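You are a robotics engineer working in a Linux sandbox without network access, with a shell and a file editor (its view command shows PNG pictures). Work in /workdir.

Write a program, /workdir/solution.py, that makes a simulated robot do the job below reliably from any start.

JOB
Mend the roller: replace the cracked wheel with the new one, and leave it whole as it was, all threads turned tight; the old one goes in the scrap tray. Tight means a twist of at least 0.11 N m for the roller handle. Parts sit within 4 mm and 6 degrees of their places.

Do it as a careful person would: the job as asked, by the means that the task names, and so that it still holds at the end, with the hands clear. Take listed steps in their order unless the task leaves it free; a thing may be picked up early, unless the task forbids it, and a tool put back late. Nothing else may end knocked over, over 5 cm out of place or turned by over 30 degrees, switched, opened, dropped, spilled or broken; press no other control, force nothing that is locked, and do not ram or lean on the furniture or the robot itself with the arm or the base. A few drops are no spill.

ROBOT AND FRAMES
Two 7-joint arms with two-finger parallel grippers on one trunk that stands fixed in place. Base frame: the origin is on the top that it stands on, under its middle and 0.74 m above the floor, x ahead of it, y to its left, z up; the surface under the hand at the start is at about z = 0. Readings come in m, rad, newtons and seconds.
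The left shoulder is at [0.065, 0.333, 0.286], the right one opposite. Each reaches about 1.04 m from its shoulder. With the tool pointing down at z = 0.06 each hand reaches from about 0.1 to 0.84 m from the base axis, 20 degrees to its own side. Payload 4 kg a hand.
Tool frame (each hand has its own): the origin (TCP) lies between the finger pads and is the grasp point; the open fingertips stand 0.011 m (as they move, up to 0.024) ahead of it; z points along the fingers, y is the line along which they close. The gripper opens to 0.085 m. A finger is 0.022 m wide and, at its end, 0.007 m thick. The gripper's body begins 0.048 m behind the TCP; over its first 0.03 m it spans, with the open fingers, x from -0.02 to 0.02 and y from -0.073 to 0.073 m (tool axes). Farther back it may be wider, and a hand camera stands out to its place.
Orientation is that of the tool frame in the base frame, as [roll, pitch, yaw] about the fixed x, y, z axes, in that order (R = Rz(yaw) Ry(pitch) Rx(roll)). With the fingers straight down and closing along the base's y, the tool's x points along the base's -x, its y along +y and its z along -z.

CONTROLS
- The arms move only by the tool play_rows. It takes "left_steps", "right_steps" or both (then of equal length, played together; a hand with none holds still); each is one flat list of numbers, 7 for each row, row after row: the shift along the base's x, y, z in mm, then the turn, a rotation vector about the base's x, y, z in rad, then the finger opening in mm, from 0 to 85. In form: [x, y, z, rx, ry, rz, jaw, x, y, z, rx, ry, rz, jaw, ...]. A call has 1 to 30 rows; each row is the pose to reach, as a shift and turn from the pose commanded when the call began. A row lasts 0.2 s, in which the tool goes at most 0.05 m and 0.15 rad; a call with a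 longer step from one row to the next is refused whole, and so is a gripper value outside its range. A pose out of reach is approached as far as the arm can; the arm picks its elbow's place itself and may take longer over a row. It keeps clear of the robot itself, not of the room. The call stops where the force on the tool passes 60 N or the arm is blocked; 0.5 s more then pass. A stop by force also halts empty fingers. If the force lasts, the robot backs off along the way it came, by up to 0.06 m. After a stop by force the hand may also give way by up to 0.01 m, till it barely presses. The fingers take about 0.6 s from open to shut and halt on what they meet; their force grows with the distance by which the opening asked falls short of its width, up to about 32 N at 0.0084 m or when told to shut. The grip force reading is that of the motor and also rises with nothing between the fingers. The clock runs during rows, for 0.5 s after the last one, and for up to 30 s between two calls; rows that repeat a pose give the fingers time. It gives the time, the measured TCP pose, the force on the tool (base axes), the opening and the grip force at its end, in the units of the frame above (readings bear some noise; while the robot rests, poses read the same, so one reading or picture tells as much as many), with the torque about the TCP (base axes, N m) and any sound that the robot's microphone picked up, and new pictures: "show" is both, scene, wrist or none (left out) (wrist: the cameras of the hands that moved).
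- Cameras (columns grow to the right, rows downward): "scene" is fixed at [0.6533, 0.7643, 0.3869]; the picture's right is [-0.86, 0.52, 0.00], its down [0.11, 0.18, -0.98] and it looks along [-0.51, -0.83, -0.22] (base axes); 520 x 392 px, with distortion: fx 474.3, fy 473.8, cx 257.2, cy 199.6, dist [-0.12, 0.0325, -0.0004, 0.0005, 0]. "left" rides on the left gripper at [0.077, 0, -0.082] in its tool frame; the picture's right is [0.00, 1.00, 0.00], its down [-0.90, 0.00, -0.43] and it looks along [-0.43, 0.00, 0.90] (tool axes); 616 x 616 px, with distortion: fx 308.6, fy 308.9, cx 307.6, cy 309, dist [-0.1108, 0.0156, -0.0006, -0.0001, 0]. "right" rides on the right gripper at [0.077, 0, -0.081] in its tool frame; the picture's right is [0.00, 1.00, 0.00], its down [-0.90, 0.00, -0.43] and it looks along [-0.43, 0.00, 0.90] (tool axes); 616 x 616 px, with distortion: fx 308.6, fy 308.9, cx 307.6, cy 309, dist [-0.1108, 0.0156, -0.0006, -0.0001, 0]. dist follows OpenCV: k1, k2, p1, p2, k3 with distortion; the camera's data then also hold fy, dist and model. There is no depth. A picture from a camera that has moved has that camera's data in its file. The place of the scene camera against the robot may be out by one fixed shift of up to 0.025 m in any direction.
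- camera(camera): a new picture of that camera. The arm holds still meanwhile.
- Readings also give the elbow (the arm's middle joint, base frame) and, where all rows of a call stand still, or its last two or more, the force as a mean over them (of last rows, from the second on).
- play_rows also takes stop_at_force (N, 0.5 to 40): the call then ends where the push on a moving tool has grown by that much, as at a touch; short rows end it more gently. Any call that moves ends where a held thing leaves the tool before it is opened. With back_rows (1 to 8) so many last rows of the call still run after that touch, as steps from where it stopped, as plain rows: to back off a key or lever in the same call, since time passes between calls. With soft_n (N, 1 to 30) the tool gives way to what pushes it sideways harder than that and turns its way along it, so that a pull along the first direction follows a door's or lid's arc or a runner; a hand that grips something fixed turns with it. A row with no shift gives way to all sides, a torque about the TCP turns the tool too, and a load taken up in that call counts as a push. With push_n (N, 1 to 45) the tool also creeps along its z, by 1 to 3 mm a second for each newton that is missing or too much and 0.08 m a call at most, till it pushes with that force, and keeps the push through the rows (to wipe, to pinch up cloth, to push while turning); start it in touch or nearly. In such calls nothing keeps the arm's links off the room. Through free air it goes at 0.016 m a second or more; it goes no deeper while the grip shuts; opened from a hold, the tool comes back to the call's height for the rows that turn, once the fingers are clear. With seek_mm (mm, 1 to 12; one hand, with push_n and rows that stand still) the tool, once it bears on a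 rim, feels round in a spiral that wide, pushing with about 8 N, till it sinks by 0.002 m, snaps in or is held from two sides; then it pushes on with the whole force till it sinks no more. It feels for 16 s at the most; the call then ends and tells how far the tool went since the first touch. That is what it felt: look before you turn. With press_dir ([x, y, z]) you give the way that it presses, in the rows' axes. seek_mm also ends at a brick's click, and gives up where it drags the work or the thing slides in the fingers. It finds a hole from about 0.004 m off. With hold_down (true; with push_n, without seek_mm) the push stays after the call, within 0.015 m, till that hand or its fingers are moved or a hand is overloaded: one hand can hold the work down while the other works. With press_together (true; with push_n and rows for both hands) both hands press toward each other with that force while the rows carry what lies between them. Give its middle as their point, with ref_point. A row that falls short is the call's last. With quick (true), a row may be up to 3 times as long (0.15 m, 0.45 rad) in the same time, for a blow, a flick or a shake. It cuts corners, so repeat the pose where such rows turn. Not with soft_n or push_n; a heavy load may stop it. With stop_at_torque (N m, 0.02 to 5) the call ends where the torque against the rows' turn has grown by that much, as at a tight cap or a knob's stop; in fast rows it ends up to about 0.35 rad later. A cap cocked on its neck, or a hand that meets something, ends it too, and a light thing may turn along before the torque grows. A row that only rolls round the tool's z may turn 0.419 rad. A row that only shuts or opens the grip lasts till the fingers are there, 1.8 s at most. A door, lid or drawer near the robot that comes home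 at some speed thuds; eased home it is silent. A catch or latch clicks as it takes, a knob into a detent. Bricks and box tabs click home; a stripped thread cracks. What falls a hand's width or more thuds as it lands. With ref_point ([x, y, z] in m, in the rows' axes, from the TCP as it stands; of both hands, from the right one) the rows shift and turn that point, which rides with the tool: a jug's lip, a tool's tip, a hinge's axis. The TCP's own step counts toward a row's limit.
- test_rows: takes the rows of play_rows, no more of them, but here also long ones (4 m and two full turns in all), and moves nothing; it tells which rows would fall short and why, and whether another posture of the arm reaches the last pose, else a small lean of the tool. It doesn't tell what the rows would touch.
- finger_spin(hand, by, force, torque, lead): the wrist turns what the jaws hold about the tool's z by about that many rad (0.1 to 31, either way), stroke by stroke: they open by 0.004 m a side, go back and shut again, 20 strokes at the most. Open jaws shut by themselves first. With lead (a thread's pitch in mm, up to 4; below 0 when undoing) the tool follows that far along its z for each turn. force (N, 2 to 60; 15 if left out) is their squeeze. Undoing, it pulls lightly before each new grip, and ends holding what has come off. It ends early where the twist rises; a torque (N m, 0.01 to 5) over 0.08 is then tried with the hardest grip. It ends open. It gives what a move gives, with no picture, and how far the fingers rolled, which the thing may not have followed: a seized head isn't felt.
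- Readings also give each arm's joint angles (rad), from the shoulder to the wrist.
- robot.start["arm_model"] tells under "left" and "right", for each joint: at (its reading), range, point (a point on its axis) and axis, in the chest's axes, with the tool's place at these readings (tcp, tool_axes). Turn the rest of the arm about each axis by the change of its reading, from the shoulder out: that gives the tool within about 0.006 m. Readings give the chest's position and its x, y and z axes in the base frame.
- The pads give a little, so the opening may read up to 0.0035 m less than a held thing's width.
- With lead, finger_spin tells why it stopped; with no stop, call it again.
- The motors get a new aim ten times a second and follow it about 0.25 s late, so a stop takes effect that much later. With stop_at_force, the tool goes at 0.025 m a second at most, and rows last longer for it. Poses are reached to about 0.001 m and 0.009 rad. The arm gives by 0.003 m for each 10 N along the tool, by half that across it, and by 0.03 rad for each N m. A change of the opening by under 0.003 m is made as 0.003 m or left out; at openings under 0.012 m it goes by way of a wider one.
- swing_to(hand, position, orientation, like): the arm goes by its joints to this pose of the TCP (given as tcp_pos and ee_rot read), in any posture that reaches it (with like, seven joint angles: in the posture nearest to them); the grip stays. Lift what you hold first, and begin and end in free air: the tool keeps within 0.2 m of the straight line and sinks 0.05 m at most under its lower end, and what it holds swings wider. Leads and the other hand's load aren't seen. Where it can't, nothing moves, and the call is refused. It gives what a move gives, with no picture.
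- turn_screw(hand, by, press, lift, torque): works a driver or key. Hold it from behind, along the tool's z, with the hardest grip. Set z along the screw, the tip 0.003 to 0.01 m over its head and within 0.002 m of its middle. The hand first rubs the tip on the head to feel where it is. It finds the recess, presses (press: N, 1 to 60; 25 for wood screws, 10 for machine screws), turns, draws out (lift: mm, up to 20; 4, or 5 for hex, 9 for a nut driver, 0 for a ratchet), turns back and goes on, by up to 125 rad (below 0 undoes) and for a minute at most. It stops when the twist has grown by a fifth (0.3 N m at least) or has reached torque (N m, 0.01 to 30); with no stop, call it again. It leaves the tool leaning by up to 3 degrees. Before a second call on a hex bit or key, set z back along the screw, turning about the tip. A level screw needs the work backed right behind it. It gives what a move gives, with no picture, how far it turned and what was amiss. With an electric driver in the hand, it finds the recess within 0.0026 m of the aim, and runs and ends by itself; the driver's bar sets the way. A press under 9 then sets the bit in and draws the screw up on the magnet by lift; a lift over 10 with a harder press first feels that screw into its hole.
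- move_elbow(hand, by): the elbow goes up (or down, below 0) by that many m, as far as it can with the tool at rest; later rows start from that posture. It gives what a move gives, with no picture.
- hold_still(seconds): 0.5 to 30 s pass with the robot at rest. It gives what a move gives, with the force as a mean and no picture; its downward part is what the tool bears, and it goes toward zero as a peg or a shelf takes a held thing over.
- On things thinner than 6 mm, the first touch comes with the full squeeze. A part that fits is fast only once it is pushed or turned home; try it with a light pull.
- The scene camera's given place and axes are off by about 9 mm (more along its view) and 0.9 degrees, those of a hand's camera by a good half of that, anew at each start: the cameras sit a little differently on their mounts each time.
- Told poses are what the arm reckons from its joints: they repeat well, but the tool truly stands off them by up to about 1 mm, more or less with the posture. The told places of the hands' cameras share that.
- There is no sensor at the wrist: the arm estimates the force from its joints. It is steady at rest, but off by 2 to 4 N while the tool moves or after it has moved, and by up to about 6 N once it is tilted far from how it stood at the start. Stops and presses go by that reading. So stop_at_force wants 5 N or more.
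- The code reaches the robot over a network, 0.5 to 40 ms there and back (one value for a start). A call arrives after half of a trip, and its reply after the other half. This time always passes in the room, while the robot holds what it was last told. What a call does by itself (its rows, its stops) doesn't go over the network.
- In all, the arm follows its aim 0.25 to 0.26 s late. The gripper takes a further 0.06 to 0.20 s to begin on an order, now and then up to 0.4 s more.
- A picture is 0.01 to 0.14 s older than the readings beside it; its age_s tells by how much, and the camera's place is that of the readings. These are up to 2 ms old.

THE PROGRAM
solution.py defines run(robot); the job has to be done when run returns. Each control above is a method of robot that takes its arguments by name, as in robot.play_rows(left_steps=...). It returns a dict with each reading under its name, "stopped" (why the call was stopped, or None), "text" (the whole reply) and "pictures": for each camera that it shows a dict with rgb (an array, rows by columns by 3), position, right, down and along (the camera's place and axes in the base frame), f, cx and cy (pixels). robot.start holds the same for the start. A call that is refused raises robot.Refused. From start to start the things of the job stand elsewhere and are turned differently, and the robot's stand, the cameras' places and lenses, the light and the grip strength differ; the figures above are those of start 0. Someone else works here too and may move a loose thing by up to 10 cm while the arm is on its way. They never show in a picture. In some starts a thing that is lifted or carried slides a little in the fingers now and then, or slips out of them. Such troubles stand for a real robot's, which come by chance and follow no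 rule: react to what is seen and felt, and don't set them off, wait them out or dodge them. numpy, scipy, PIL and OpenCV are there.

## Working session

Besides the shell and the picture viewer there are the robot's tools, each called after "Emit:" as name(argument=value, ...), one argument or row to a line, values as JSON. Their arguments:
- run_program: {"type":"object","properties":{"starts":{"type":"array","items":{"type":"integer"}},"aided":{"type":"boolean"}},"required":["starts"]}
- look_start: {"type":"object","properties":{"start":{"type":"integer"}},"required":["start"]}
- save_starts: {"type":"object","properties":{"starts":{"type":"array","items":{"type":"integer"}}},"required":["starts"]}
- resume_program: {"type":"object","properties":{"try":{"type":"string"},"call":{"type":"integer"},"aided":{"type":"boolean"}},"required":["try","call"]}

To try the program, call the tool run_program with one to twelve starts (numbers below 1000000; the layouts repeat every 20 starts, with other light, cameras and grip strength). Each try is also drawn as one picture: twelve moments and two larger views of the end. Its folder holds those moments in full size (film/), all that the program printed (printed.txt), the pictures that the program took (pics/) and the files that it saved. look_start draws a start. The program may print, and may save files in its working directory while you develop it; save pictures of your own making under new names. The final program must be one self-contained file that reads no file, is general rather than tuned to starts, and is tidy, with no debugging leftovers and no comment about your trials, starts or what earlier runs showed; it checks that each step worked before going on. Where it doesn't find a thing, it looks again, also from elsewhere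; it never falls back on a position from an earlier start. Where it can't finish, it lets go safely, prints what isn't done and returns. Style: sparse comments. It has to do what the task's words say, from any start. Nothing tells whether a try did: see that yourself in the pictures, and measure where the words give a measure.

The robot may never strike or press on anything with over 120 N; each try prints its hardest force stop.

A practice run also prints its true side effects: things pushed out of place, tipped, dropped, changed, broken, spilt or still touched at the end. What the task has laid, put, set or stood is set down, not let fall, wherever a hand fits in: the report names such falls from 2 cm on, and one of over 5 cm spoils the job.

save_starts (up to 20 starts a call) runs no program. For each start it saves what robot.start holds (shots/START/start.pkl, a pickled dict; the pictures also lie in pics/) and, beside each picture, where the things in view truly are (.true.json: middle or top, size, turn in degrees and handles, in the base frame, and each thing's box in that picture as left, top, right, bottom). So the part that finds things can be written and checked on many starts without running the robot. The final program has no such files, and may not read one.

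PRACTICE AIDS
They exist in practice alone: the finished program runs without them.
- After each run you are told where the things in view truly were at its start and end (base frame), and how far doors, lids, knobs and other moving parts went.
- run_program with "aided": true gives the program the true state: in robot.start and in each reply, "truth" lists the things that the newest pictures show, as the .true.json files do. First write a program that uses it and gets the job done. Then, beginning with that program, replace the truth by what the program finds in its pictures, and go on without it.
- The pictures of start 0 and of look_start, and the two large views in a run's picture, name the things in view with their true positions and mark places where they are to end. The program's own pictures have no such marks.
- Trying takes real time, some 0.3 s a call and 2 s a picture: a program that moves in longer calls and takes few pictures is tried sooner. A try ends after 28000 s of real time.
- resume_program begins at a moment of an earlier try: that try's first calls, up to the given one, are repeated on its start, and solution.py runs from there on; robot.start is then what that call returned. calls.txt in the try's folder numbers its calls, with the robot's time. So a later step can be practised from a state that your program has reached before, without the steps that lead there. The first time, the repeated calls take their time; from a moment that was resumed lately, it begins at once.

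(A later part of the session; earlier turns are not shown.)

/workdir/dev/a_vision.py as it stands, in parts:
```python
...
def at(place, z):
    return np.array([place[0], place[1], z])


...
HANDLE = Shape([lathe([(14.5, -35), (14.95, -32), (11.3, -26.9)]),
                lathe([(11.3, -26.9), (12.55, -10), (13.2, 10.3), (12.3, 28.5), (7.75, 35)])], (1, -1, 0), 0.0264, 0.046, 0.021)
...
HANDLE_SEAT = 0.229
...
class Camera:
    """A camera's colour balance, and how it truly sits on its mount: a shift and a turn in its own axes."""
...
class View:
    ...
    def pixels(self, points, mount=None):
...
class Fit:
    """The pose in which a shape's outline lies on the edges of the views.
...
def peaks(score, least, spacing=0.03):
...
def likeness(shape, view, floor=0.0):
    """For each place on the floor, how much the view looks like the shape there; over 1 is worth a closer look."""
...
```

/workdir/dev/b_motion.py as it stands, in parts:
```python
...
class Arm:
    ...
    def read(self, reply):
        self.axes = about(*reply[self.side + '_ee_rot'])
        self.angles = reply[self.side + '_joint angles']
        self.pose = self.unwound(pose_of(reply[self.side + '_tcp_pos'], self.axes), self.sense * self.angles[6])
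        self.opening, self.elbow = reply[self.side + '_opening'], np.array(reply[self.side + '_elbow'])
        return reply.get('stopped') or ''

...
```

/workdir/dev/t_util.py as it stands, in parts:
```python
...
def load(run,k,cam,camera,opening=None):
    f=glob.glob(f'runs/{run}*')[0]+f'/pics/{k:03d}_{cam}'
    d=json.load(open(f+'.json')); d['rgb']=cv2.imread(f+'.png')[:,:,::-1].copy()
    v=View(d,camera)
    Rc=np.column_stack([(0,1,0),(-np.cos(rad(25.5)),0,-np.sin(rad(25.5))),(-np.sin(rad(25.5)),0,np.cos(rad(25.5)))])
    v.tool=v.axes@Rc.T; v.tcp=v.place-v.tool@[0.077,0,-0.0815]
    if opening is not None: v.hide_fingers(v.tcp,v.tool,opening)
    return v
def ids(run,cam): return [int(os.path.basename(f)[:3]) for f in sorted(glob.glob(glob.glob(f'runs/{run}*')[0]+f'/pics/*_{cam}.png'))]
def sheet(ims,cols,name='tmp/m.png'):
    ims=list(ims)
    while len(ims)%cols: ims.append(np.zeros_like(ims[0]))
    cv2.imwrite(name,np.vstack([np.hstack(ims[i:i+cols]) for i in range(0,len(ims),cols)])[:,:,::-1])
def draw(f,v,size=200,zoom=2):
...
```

```bash
cd /workdir; for s in 32 21 34; do echo == $s; grep -B7 -A4 "RECOVER" runs/012_start$s/log.txt | cut -c1-190; done; grep -c "stopped in row" runs/012*/log.txt | tr '\n' ' '
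```

```text
== 32
 334.1   fit axle new wheel 2 [199.0, 51.7, 137.4] yaw 1.2 tilt 0.7 q=0.68 | T wheel [200.0, 51.0, 138.0] 1 0
 334.1 MOUNT ['spacer']
 339.1   straightened [ 2.   0.4  1.1  1.7 -0.4  1.3 -0.8] [ 1.2  0.2 -0.   1.5  0.   1.4 -1.2] [199.1, 51.8, 340.2] [-0.4, -0.0, -0.4]
 342.5   reach r 140 c=0.06 [72.0, 141.9, 100.6] [0.2, 0.1, 36.0] q=[1.4, 0.6, -0.2, 1.7, 0.1, 0.8, -1.0]
 343.2   fit rest spacer 1 [71.9, 142.2, 6.1] yaw 0.0 tilt 0.2 q=0.92 | T spacer [73.0, 142.0, 6.0] 0 0
 344.7   reach r 140 c=0.01 [71.9, 142.3, 101.0] [-0.4, -0.0, 36.0] q=[1.4, 0.6, -0.2, 1.7, 0.2, 0.8, -1.0]
 350.1   grip 0.0 [70.9, 142.2, 25.7] [0.2, 0.1, 36.0]
 351.8 RECOVER ['spacer']
 354.2 SEARCH ['spacer', '']
 358.6   reach r 192 c=0.07 [45.2, 95.6, 321.0] [-0.0, 15.0, 59.5] q=[1.5, 0.2, -0.3, 1.7, 0.2, 1.1, -0.8]
 359.4   fit rest spacer 1 [423.0, 206.1, 6.0] yaw 0.0 tilt 0.1 q=1.00 | T spacer [424.0, 205.0, 6.0] 1 0
 364.5   reach r 192 c=0.28 [-74.8, 142.6, 320.5] [0.4, 14.9, 180.2] q=[1.3, 0.5, -0.7, 1.3, 0.1, 1.4, 1.2]
== 21
 476.5   reach l 36 c=0.15 [199.0, -49.0, 260.0] [0.2, 0.1, -140.1] q=[0.9, 0.3, -0.4, 1.7, 0.1, 1.2, 1.1]
 477.2   fit axle spacer 2 [198.8, -50.0, 173.5] yaw -0.4 tilt 0.2 q=0.87 | T spacer [198.0, -51.0, 173.0] 2 0
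 477.2 MOUNT ['wheel']
 481.1   reach l 70 c=0.08 [343.4, 29.7, 96.2] [-0.2, -0.0, -90.3] q=[0.7, 0.5, -0.1, 1.9, 0.1, 0.7, 0.7]
 481.8   fit rest wheel 1 [347.2, 30.5, 5.6] yaw -18.0 tilt 0.7 q=0.97 | T wheel [347.0, 29.0, 6.0] -18 0
 483.6   reach l 70 c=0.01 [348.0, 30.3, 96.1] [-0.1, -0.0, -89.8] q=[0.7, 0.5, -0.1, 1.9, 0.1, 0.7, 0.7]
 489.0   grip 0.0 [347.3, 29.6, 23.9] [-0.1, 0.1, -90.4]
 490.9 RECOVER ['wheel']
 493.5 SEARCH ['wheel', '']
 496.6   reach l 168 c=0.05 [347.3, 83.4, 320.3] [0.3, 14.9, -89.8] q=[0.4, 0.1, -0.1, 1.8, -0.2, 1.2, 1.1]
 497.3   fit rest wheel 1 [307.4, -48.6, 5.9] yaw 11.9 tilt 0.2 q=0.77 | T wheel [307.0, -48.0, 6.0] 12 0
 499.6   reach l 198 c=0.40 [454.2, 11.5, 320.6] [-0.1, 15.2, -89.8] q=[0.5, 0.4, -0.1, 1.4, -0.2, 1.2, 1.1]
== 34
 200.4   reach r 20 c=0.67 [498.4, -52.6, 247.4] [0.0, -0.3, -18.1] q=[0.5, 0.5, -0.0, 1.3, 0.0, 1.3, -0.9]
 201.1   fit axle spacer 1 [498.7, -51.2, 173.2] yaw -0.8 tilt 0.1 q=0.83 | T spacer [500.0, -52.0, 173.0] 1 0
 202.4   reach r 20 c=0.65 [498.8, -51.1, 246.3] [-0.1, -0.3, -18.0] q=[0.5, 0.6, -0.0, 1.3, 0.0, 1.3, -0.9]
 208.5   grip 24.1 [498.5, -50.8, 193.9] [-0.1, 0.2, -18.0]
 211.4 SET_DOWN ['right']
 214.0   reach r 1008 c=0.81 [376.0, -178.1, 250.2] [-0.1, -0.0, -30.4] q=[0.5, 0.2, 0.0, 1.9, -0.0, 1.1, -1.0]
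 219.0   ! r stopped in row 8 (right hand): the held thing left the tool; the commanded pose is now the measured one [] [375.8, -177.7, 35.7] [-0.2, 0.2, -29.9] o=0.0 f [0.3, 0.5, 1.8]
 220.5 RECOVER ['spacer']
 223.3 SEARCH ['spacer', '']
 228.0   reach r 198 c=0.08 [323.6, -177.8, 321.1] [-0.2, 15.1, 0.0] q=[0.6, -0.2, -0.1, 2.0, 0.2, 1.1, -0.7]
 228.8   fit rest spacer 1 [377.3, -180.7, 6.0] yaw -0.0 tilt 0.0 q=1.00 | T spacer [377.0, -180.0, 6.0] 6 0
 231.3   reach r 198 c=0.37 [313.4, -327.0, 321.0] [0.2, 15.1, 0.1] q=[0.5, -0.4, 0.3, 2.1, 0.2, 1.1, -0.2]
runs/012_start21/log.txt:4 runs/012_start22/log.txt:2 runs/012_start24/log.txt:1 runs/012_start25/log.txt:0 runs/012_start26/log.txt:8 runs/012_start27/log.txt:6 runs/012_start28/log.txt:6 runs/012_start29/log.txt:5 runs/012_start32/log.txt:1 runs/012_start34/log.txt:2 runs/012_start35/log.txt:0 runs/012_start36/log.txt:3 
```

```bash
cd /workdir; cat > dev/t_run.py <<'E'
exec(open('dev/t_util.py').read())
def run_cam(run,side):
    f=glob.glob(f'runs/{run}*')[0]+f'/pics/000_{side}'
    d=json.load(open(f+'.json')); d['rgb']=cv2.imread(f+'.png')[:,:,::-1].copy()
    return Camera(d)
def crop(v,p,size=140,zoom=2):
    c=np.clip(v.pixels(np.array(p,float)).astype(int)-size//2,0,616-size)
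    return cv2.resize(v.lens['rgb'][c[1]:c[1]+size,c[0]:c[0]+size],None,fx=zoom,fy=zoom,interpolation=cv2.INTER_CUBIC)
E
python3 - <<'E'
exec(open('dev/t_run.py').read())
ims=[]
for run,p,ks in (('012_start25',(0.198,0.25,0.229),None),('012_start28',(0.5,-0.052,0.229),None)):
    c=run_cam(run,'right'); print(c.balance); I=ids(run,'right'); print(I)
    for k in (I[1:2]+I[-6:] if '25' in run else [I[1],I[4],I[5]]):
        v=load(run,k,'right',c,0.085)
        L=likeness(HANDLE,v,HANDLE_SEAT-0.02); G=peaks(L,0.8)
        f=Fit(HANDLE,[v],at(G[0] if G else p,HANDLE_SEAT),[np.eye(3)],[0.01, 0.01, 0.0003, 0.005, 0.005, 1e-4],0.015)
        print(run,k,np.round(v.place,2),[np.round(g*1000) for g in G],'%.2f'%L.max(),np.round(f.centre*1000,1),'%.2f'%f.quality)
        ims.append(draw(f,v,150,2))
sheet(ims,5)
E
```

```text
[1.0277778  0.98550725 0.9869281 ]
[0, 7, 32, 51, 67, 72, 78, 83, 87, 92, 97]
012_start25 7 [0.22 0.26 0.46] [array([196., 250.])] 1.32 [209.2 250.6 229. ] 0.39
012_start25 72 [0.27 0.25 0.39] [array([194., 242.])] 2.04 [193.5 243.6 229. ] 0.41
012_start25 78 [0.12 0.28 0.39] [array([206., 256.])] 2.69 [201.4 256.3 228.9] 0.35
012_start25 83 [0.18 0.33 0.35] [array([208., 242.])] 2.70 [207.  247.8 228.9] 0.32
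012_start25 87 [0.23 0.27 0.38] [array([194., 246.])] 1.83 [201.5 243.6 229. ] 0.35
012_start25 92 [0.25 0.19 0.36] [array([186., 252.])] 2.71 [189.7 249.1 228.9] 0.38
012_start25 97 [ 0.48 -0.25  0.46] [] 0.10 [198. 250. 229.] 0.00
[0.95771146 0.9967949  1.0519125 ]
[0, 7, 12, 49, 68, 80, 87, 91, 97, 101, 106, 110]
012_start28 7 [ 0.48 -0.06  0.46] [array([488., -52.])] 1.32 [496.8 -52.3 229. ] 0.39
012_start28 68 [ 0.48 -0.    0.46] [array([490., -54.])] 1.80 [496.4 -47.9 228.9] 0.39
012_start28 80 [ 0.48 -0.25  0.46] [array([490., -74.])] 1.78 [498.3 -59.6 229. ] 0.70
```

View /workdir/tmp/m.png

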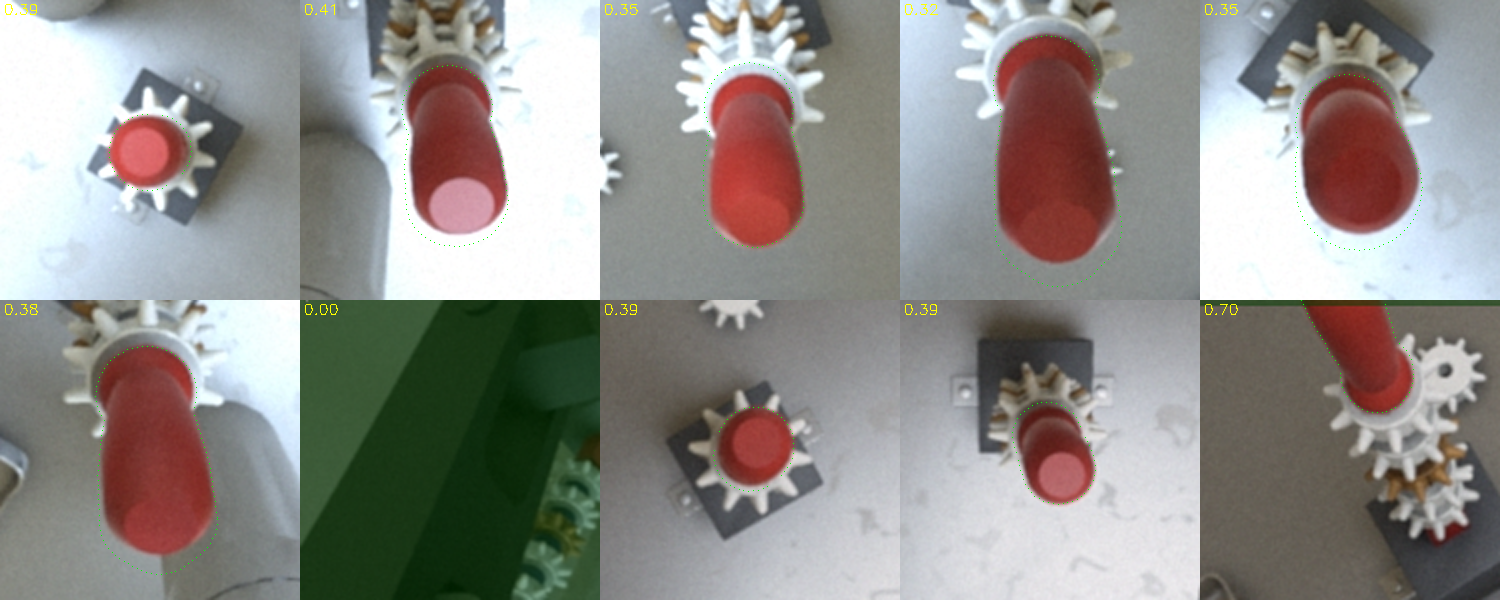

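```bash
cd /workdir; sed -n 1,12p runs/012_start28/log.txt | cut -c1-250; echo; grep -h "  roller " runs/01[02]*/log.txt runs/010*/printed.txt | cut -c1-130; echo; grep -v "fit \|grip\|shift" runs/012_start36/log.txt | cut -c1-150 | awk '$1>255 && $1<460'
```

```text
   4.0   reach l 114 c=0.78 [362.8, 445.2, 419.7] [0.2, -0.1, -117.5] q=[-0.2, 0.0, 0.2, 1.5, -0.0, 1.6, 2.4]
   9.0   reach r 198 c=0.87 [459.2, -104.2, 360.4] [-0.1, 15.1, 60.0] q=[0.6, 0.2, 0.2, 1.5, -0.2, 1.2, 0.7]
  14.1   reach r 198 c=0.70 [73.9, 166.4, 361.0] [-0.1, 15.0, 60.0] q=[1.5, 0.3, -0.2, 1.4, 0.2, 1.3, -0.7]
  21.8   reach r 114 c=0.84 [476.4, -406.8, 419.7] [0.0, 0.2, 127.6] q=[0.3, 0.3, 0.7, 1.2, -0.2, 1.7, 2.6]
  25.4   reach l 192 c=0.74 [239.6, 52.2, 361.5] [-0.2, 15.0, -90.0] q=[0.2, -0.1, -0.5, 1.8, -0.3, 1.3, 0.9]
  31.0   ! l stopped in row 17 (left hand): the arm was blocked (forearm on something outside); the commanded pose is now the measured one [] [438.4, 438.2, 420.8] [0.1, 1.5, -115.8] o=85.2 f [-0.4, 1.2, -1.7]
  32.1   ! l stopped in row 3 (left hand): the arm was blocked (forearm on something outside); the commanded pose is now the measured one [] [427.7, 436.6, 419.2] [0.1, 1.9, -115.2] o=85.2 f [-0.6, -1.2, -2.6]
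  33.3   ! l stopped in row 4 (left hand): the arm was blocked (forearm on something outside); the commanded pose is now the measured one [] [417.8, 434.3, 417.4] [0.1, 2.3, -115.5] o=85.2 f [-0.9, -0.9, 1.0]
  46.9   ! l stopped in row 16 (left hand): the arm was blocked (forearm on something outside); the commanded pose is now the measured one [] [400.3, 427.0, 423.3] [-2.4, 1.5, -28.7] o=85.2 f [-1.0, 0.3, -2.2]
  48.2   ! l stopped in row 4 (left hand): the arm was blocked (forearm on something outside); the commanded pose is now the measured one [] [381.3, 430.1, 421.8] [-2.6, 1.5, -39.1] o=85.2 f [-0.2, 1.2, -0.5]
  52.0   ! l stopped in row 17 (left hand): the arm was blocked (hand on something outside); the commanded pose is now the measured one [] [378.6, 415.5, 423.9] [-0.3, 1.8, 50.7] o=85.2 f [-1.8, -0.8, -1.3]
  55.8   reach l 114 c=2.55 [475.9, 407.2, 419.9] [-2.1, -1.3, 148.9] q=[-0.0, 0.2, 0.2, 1.2, -0.0, 1.6, -2.4]

  33.4   roller True left [198.6, -49.5, 229.0] [0.1, 0.79, 11.65, 0.52, 0.41, 0.7] q=0.62
  32.9   roller True left [197.0, -49.6, 229.3] [1.22, 1.69, -8.33, -0.67, 0.08, 0.09] q=0.77
  33.1   roller True left [197.3, -49.4, 229.4] [-1.94, 6.72, 6.44, -0.22, -0.26, -0.28] q=0.90
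 110.7   roller False right [198.4, 250.3, 229.0] [0.0, 0.0, 0.0, 0.0, 0.0, 0.0] q=0.53
  34.8   roller True right [500.3, -52.4, 229.4] [-0.9, -6.41, -8.83, 0.24, 0.81, -0.67] q=0.96
  35.0   roller True right [500.5, -51.2, 229.3] [-1.31, -1.56, -2.53, 0.21, 0.05, 0.07] q=0.98
 133.7   roller False right [499.4, -52.0, 228.9] [0.0, 0.0, 0.0, 0.0, 0.0, 0.0] q=0.51
  33.5   roller True left [198.5, -49.5, 229.5] [-3.68, -1.0, -0.4, -1.13, -0.31, -0.9] q=0.98
  33.3   roller True right [199.2, 52.2, 229.1] [3.54, 4.73, -3.36, 0.86, -0.2, -1.02] q=0.87
  35.5   roller True right [498.8, -51.2, 229.0] [6.56, 3.67, -7.04, 0.25, 1.21, 0.34] q=0.68
  42.9   roller True right [199.1, 299.6, 229.1] [0.97, -1.46, -8.25, -0.23, 1.24, 0.09] q=0.86
  30.1   roller True right [198.4, 199.4, 228.9] [-2.63, -3.55, -11.99, 0.27, -0.75, 0.62] q=0.66
  33.1   roller True right [199.1, 52.1, 229.1] [-0.21, -2.86, 5.3, -0.26, 0.0, 0.38] q=0.82
  35.6   roller True left [198.5, -49.5, 229.2] [2.63, -1.4, 5.34, -0.57, 1.11, -0.0] q=0.78
  40.0   roller True right [197.2, 300.8, 229.1] [5.66, 0.32, -2.46, -0.42, 0.25, -1.04] q=0.89
  33.9   roller True right [198.3, 200.4, 229.1] [0.01, 2.7, 9.09, -0.25, -0.23, 0.15] q=0.82
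  33.0   roller True left [197.6, -50.8, 229.7] [-1.33, -1.6, -0.81, 0.22, -0.6, -0.02] q=0.99
  34.7   roller True right [500.1, -52.6, 228.9] [2.53, -0.86, -5.63, -0.19, 0.73, 0.59] q=0.88

 255.5   reach r 20 c=0.89 [198.1, 199.4, 246.4] [-0.1, 0.1, 72.2] q=[1.3, 0.6, -0.0, 1.2, 0.0, 1.3, -0.1]
 265.6 SET_DOWN ['right']
 269.6   reach r 1008 c=1.51 [360.2, -130.3, 250.4] [-0.1, -0.3, 59.8] q=[0.7, 0.2, 0.2, 1.8, -0.0, 1.1, 0.5]
 276.1   let go [359.8, -130.4, 25.9] [-0.0, -0.4, 60.3]
 277.6 SCRAP ['cracked wheel']
 281.9   reach r 10 c=0.98 [194.5, 194.5, 246.7] [0.4, 32.0, 53.7] q=[1.6, 0.3, 0.1, 1.8, 0.4, 0.5, -0.8]
 284.1   reach r 10 c=0.98 [194.8, 195.2, 247.8] [-0.2, 32.1, 54.0] q=[1.6, 0.3, 0.1, 1.8, 0.4, 0.5, -0.9]
 294.7 DROP_OFF ['right']
 294.7 SET_DOWN ['right', 'left']
 297.8   reach r 720 c=2.02 [450.7, 171.0, 248.8] [-0.0, 31.8, 29.9] q=[1.1, 0.5, 0.2, 1.5, 0.3, 0.6, -0.7]
 304.5   let go [451.3, 171.8, 23.2] [-0.2, 31.3, 30.3]
 312.7   reach r 114 c=0.77 [484.3, -333.4, 420.4] [0.1, -0.2, 137.7] q=[-0.3, 0.3, -0.5, 1.2, 0.1, 1.7, 2.3]
 320.3   reach l 70 c=0.26 [456.4, 174.7, 96.3] [-0.1, -0.3, 30.3] q=[0.2, 0.6, -0.2, 1.9, 0.2, 0.7, -1.0]
 320.3 CALIBRATE ['left', 'cracked wheel']
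 323.9   reach l 9 c=0.47 [456.6, 174.6, 97.0] [0.1, -0.5, 98.9] q=[0.4, 0.5, 0.1, 1.9, -0.1, 0.7, -2.0]
 329.6   reach l 9 c=0.45 [457.0, 174.7, 116.8] [0.1, -0.1, -38.6] q=[0.0, 0.6, -0.5, 1.8, 0.4, 0.8, -0.1]
 333.7   reach l 9 c=0.19 [456.6, 174.5, 197.2] [-0.1, -0.1, 30.6] q=[0.2, 0.4, -0.3, 1.7, 0.1, 1.0, -1.0]
 338.9   reach l 70 c=0.06 [454.1, 173.2, 96.3] [-0.1, -0.1, 29.6] q=[0.2, 0.6, -0.3, 1.9, 0.2, 0.7, -1.1]
 341.5   reach l 70 c=0.06 [454.8, 173.0, 96.3] [0.3, 0.2, 29.7] q=[0.2, 0.6, -0.3, 1.9, 0.2, 0.7, -1.1]
 349.2 DROP_OFF ['left']
 353.9   reach l 198 c=0.12 [168.8, 420.3, 280.5] [0.2, 15.1, -0.2] q=[-0.0, -0.7, 0.4, 2.3, 0.2, 1.2, 0.3]
 354.6   tray 1 ([230.0, 418.0], 84)
 358.1   reach l 756 c=1.57 [235.3, 417.9, 250.6] [-0.1, -24.0, -0.0] q=[0.1, 0.1, 0.4, 2.0, 0.1, 1.4, 0.3]
 358.8   tray 1 ([230.0, 418.0], 90)
 364.5   ! l stopped in row 9 (left hand): the force on the tool changed by as much as was asked; the commanded pose now lies on the row's line, as fa
 366.3   let go [236.2, 418.7, 30.1] [0.4, -23.6, 0.1]
 368.7 MOUNT ['new wheel']
 374.5   reach l 114 c=0.94 [267.9, 699.6, 420.3] [-0.1, -0.3, -77.3] q=[-0.7, 0.3, 0.6, 1.2, -0.1, 1.7, 2.6]
 382.2   reach r 70 c=0.70 [305.5, 135.2, 96.0] [0.1, -0.1, -15.5] q=[1.0, 0.7, -0.2, 1.5, 0.2, 0.9, -1.5]
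 384.8   reach r 70 c=0.48 [306.7, 135.1, 96.6] [0.1, -0.1, -15.5] q=[1.0, 0.7, -0.2, 1.5, 0.2, 0.9, -1.5]
 392.4 THREAD ['new wheel']
 395.6   reach r 10 c=1.01 [151.6, 185.0, 247.9] [-0.1, -0.6, 17.8] q=[1.2, 0.6, -0.4, 1.3, 0.2, 1.3, -1.2]
 396.3   in hand new wheel True [-1.8, 0.8, 16.7] axis [0.1, -0.9] yaw 0.1 q=0.88 | T wheel [150.0, 185.0, 232.0] -18 1 [149.5, 183.6, 230.5]
 397.9   reach r 10 c=0.96 [199.3, 199.9, 248.6] [0.8, 0.3, 17.8] q=[1.1, 0.6, -0.4, 1.2, 0.2, 1.3, -1.2]
 406.6   let go [200.5, 199.7, 163.2] [0.6, 0.2, 17.4]
 409.6   reach r 36 c=0.02 [198.4, 199.3, 259.9] [-0.0, -0.2, 20.2] q=[1.1, 0.6, -0.4, 1.2, 0.2, 1.4, -1.1]
 413.7   reach r 36 c=0.11 [198.3, 199.6, 259.7] [0.3, 0.1, 99.9] q=[1.0, 0.7, -0.7, 1.1, 0.4, 1.4, 0.1]
 414.4 PARK ['new wheel']
 416.9   reach r 10 c=1.05 [196.7, 193.0, 246.7] [-0.5, 31.9, 85.7] q=[0.7, 0.4, -0.7, 1.9, 0.4, 0.4, -0.1]
 419.1   reach r 10 c=1.03 [197.2, 194.0, 246.8] [0.1, 31.9, 85.3] q=[0.7, 0.4, -0.7, 1.9, 0.4, 0.4, -0.1]
 429.4 SET_DOWN ['right']
 432.8   reach r 720 c=1.85 [60.7, 138.3, 249.7] [0.0, 32.1, 149.9] q=[0.4, 0.8, -1.4, 1.8, 0.4, 0.9, 0.8]
 439.4   let go [60.4, 139.0, 23.1] [-0.0, 32.1, 150.4]
 446.4   straightened [ 0.6  1.  -1.1  1.9  0.6  0.5  0.8] [ 0.9  0.3 -0.5  1.6 -0.4  1.2  1.5] [59.6, 138.4, 341.0] [-0.4, 32.1, 150.7]
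 449.8   reach r 70 c=0.02 [56.1, 142.2, 96.0] [0.3, 0.0, 150.0] q=[1.4, 0.7, -0.3, 1.7, 0.3, 0.8, 0.8]
 452.3   reach r 70 c=0.02 [56.8, 145.3, 96.5] [-0.2, 0.2, 150.0] q=[1.4, 0.7, -0.3, 1.7, 0.3, 0.8, 0.8]
 459.9 THREAD ['new wheel']
```

View /workdir/runs/012_start36/film.png

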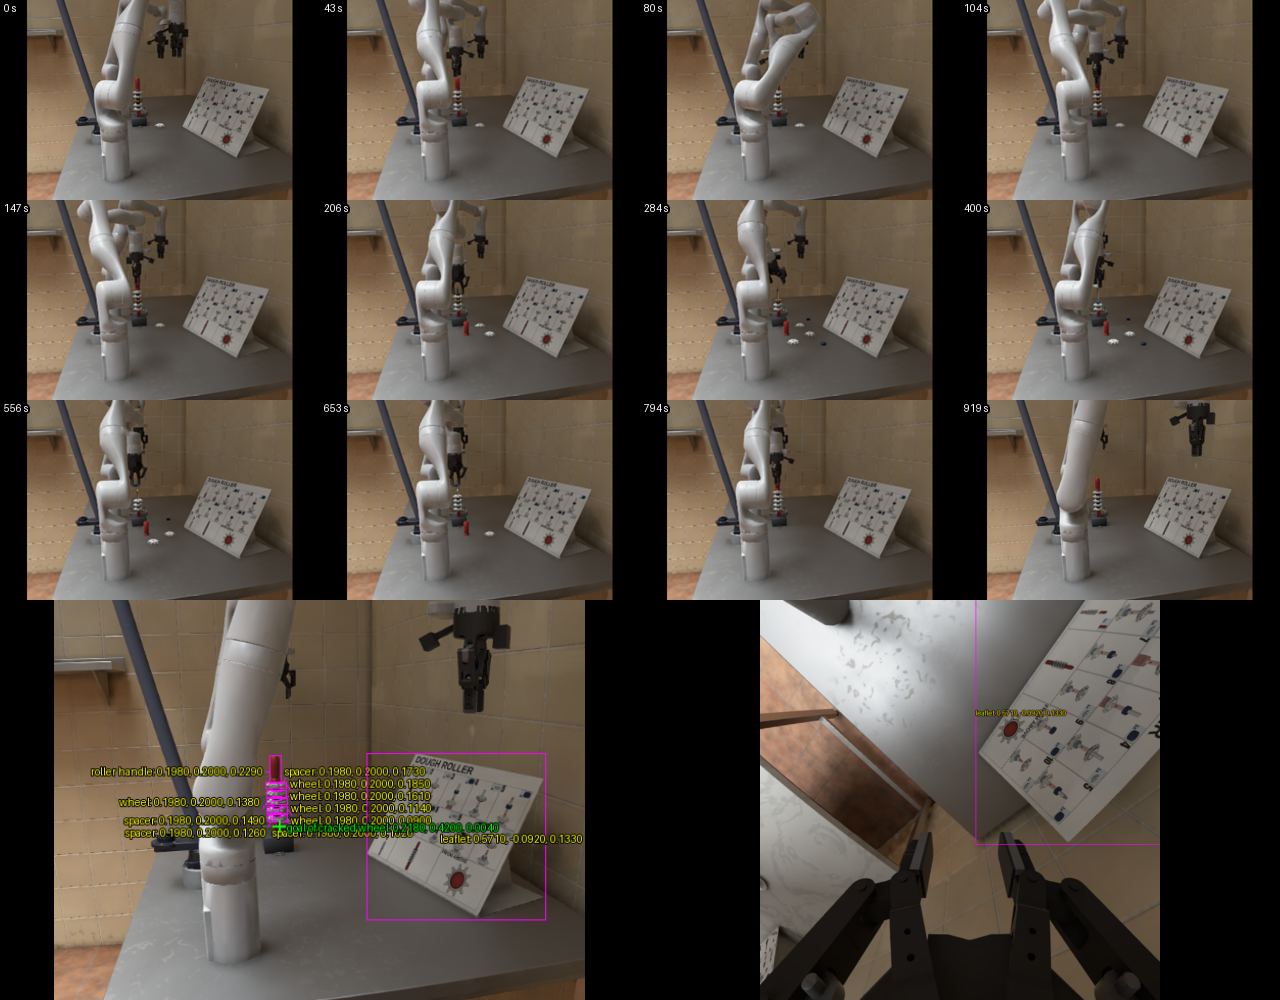

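```bash
cd /workdir; python3 - <<'E'
import pickle,glob
for r in sorted(glob.glob('runs/01[02]_*')):
    last=None; out=[]
    for d in pickle.load(open(r+'/dump.pkl','rb')):
        for t in d['truth']:
            if t['name']=='leaflet':
                if last and t['centre']!=last[1]: out.append((last[0],round(d['t']),last[1],t['centre']))
                last=(round(d['t']),t['centre'])
    print(r,out)
E
awk '$1>405 && $1<418' runs/012_start36/log.txt | cut -c1-200; awk '$1>459 && $1<480' runs/012_start36/log.txt | cut -c1-200; python3 -c "
import json,glob
print([t for t in json.load(open(glob.glob('shots/16/pics/*scene.true.json')[0]))['things'] if t['name']=='leaflet'])"
```

```text
runs/010_start0 []
runs/010_start10 []
runs/010_start15 []
runs/010_start16 []
runs/010_start17 []
runs/010_start6 []
runs/012_start21 []
runs/012_start22 []
runs/012_start24 []
runs/012_start25 []
runs/012_start26 []
runs/012_start27 []
runs/012_start28 []
runs/012_start29 []
runs/012_start32 []
runs/012_start34 []
runs/012_start35 []
runs/012_start36 []
 406.6   let go [200.5, 199.7, 163.2] [0.6, 0.2, 17.4]
 409.6   reach r 36 c=0.02 [198.4, 199.3, 259.9] [-0.0, -0.2, 20.2] q=[1.1, 0.6, -0.4, 1.2, 0.2, 1.4, -1.1]
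 413.7   reach r 36 c=0.11 [198.3, 199.6, 259.7] [0.3, 0.1, 99.9] q=[1.0, 0.7, -0.7, 1.1, 0.4, 1.4, 0.1]
 414.4   fit axle new wheel 2 [197.4, 199.0, 136.4] yaw 13.3 tilt 1.0 q=0.66 | T wheel [197.0, 200.0, 138.0] 14 0
 414.4 PARK ['new wheel']
 416.9   reach r 10 c=1.05 [196.7, 193.0, 246.7] [-0.5, 31.9, 85.7] q=[0.7, 0.4, -0.7, 1.9, 0.4, 0.4, -0.1]
 417.6   fit axle new wheel 1 [197.6, 199.4, 137.5] yaw 13.7 tilt 0.1 q=0.86 | T wheel [197.0, 200.0, 138.0] 14 0
 459.9 THREAD ['new wheel']
 463.1   reach r 10 c=0.90 [244.2, 183.8, 248.1] [-0.5, -2.0, 161.2] q=[1.1, 0.6, -0.3, 1.2, 0.2, 1.3, 1.4]
 463.8   in hand new wheel True [-1.1, -0.3, 17.2] axis [0.1, 1.1] yaw 0.4 q=0.92 | T wheel [244.0, 184.0, 233.0] 17 2 [245.5, 183.2, 230.8]
 463.8   fit axle spacer 1 [198.7, 200.1, 125.8] yaw -0.7 tilt 0.2 q=0.85 | T spacer [198.0, 201.0, 126.0] -18 0
 465.4   reach r 10 c=0.95 [197.4, 200.6, 249.2] [-0.8, 0.1, 162.4] q=[1.1, 0.6, -0.4, 1.2, 0.2, 1.3, 1.4]
 474.0   let go [197.9, 199.9, 163.9] [-1.3, 0.3, 162.2]
 477.5   reach r 36 c=0.06 [198.1, 199.6, 259.5] [0.0, -0.1, 139.8] q=[1.2, 0.6, -0.3, 1.2, 0.2, 1.4, 1.0]
[{'name': 'leaflet', 'centre': [0.566, -0.082, 0.133], 'size': [0.42, 0.193, 0.265], 'yaw': -76.0, 'tilt': 0, 'foot_top_z': [0.0, 0.265], 'box': [307, 120, 528, 347]}]
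```

```bash
cd /workdir; python3 - <<'E'
import pickle,glob
print([(round(d['t']),t['centre'][:2]) for d in pickle.load(open('runs/012_start36/dump.pkl','rb')) for t in d['truth'] if t['name']=='leaflet'])
E
python3 - <<'E'
import cv2,numpy as np,glob
F=sorted(glob.glob('/workdir/runs/012_start36/film/*.png')); ims=[cv2.imread(f).astype(float) for f in F]; print(ims[0].shape)
h,w=ims[0].shape[:2]; sl=np.s_[int(h*.45):int(h*.75),int(w*.68):int(w*.9)]
print([(f.split('/')[-1], round(abs(i[sl]-ims[0][sl]).mean(),1)) for f,i in zip(F,ims)])
E
```

```text
[(334, [0.571, -0.092]), (340, [0.571, -0.092]), (369, [0.571, -0.092]), (383, [0.571, -0.092]), (488, [0.571, -0.092]), (516, [0.571, -0.092]), (543, [0.571, -0.092]), (579, [0.571, -0.092]), (614, [0.571, -0.092]), (640, [0.571, -0.092]), (674, [0.571, -0.092]), (707, [0.571, -0.092])]
(400, 640, 3)
[('00_0s.png', np.float64(0.0)), ('01_43s.png', np.float64(5.0)), ('02_80s.png', np.float64(3.2)), ('03_104s.png', np.float64(5.5)), ('04_147s.png', np.float64(5.5)), ('05_206s.png', np.float64(4.2)), ('06_284s.png', np.float64(4.3)), ('07_400s.png', np.float64(10.7)), ('08_556s.png', np.float64(11.3)), ('09_653s.png', np.float64(11.3)), ('10_794s.png', np.float64(11.3)), ('11_919s.png', np.float64(11.8))]
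```

```bash
cd /workdir; python3 - <<'E'
import cv2,numpy as np,glob
F=sorted(glob.glob('/workdir/runs/012_start28/film/*.png')); print([f.split('/')[-1] for f in F])
ims=[cv2.imread(F[i]) for i in (1,3,4,5)]
R=[cv2.resize(cv2.imread(f'/workdir/runs/012_start{s}/room.png'),(320,226),interpolation=cv2.INTER_AREA) for s in (27,32,36,21)]
cv2.imwrite('tmp/m.png',np.vstack([np.hstack(ims[:2]),np.hstack(ims[2:]),np.hstack(R)]))
E
```

```text
['00_0s.png', '01_14s.png', '02_26s.png', '03_32s.png', '04_47s.png', '05_61s.png', '06_76s.png', '07_90s.png', '08_104s.png', '09_110s.png', '10_128s.png', '11_140s.png']
```

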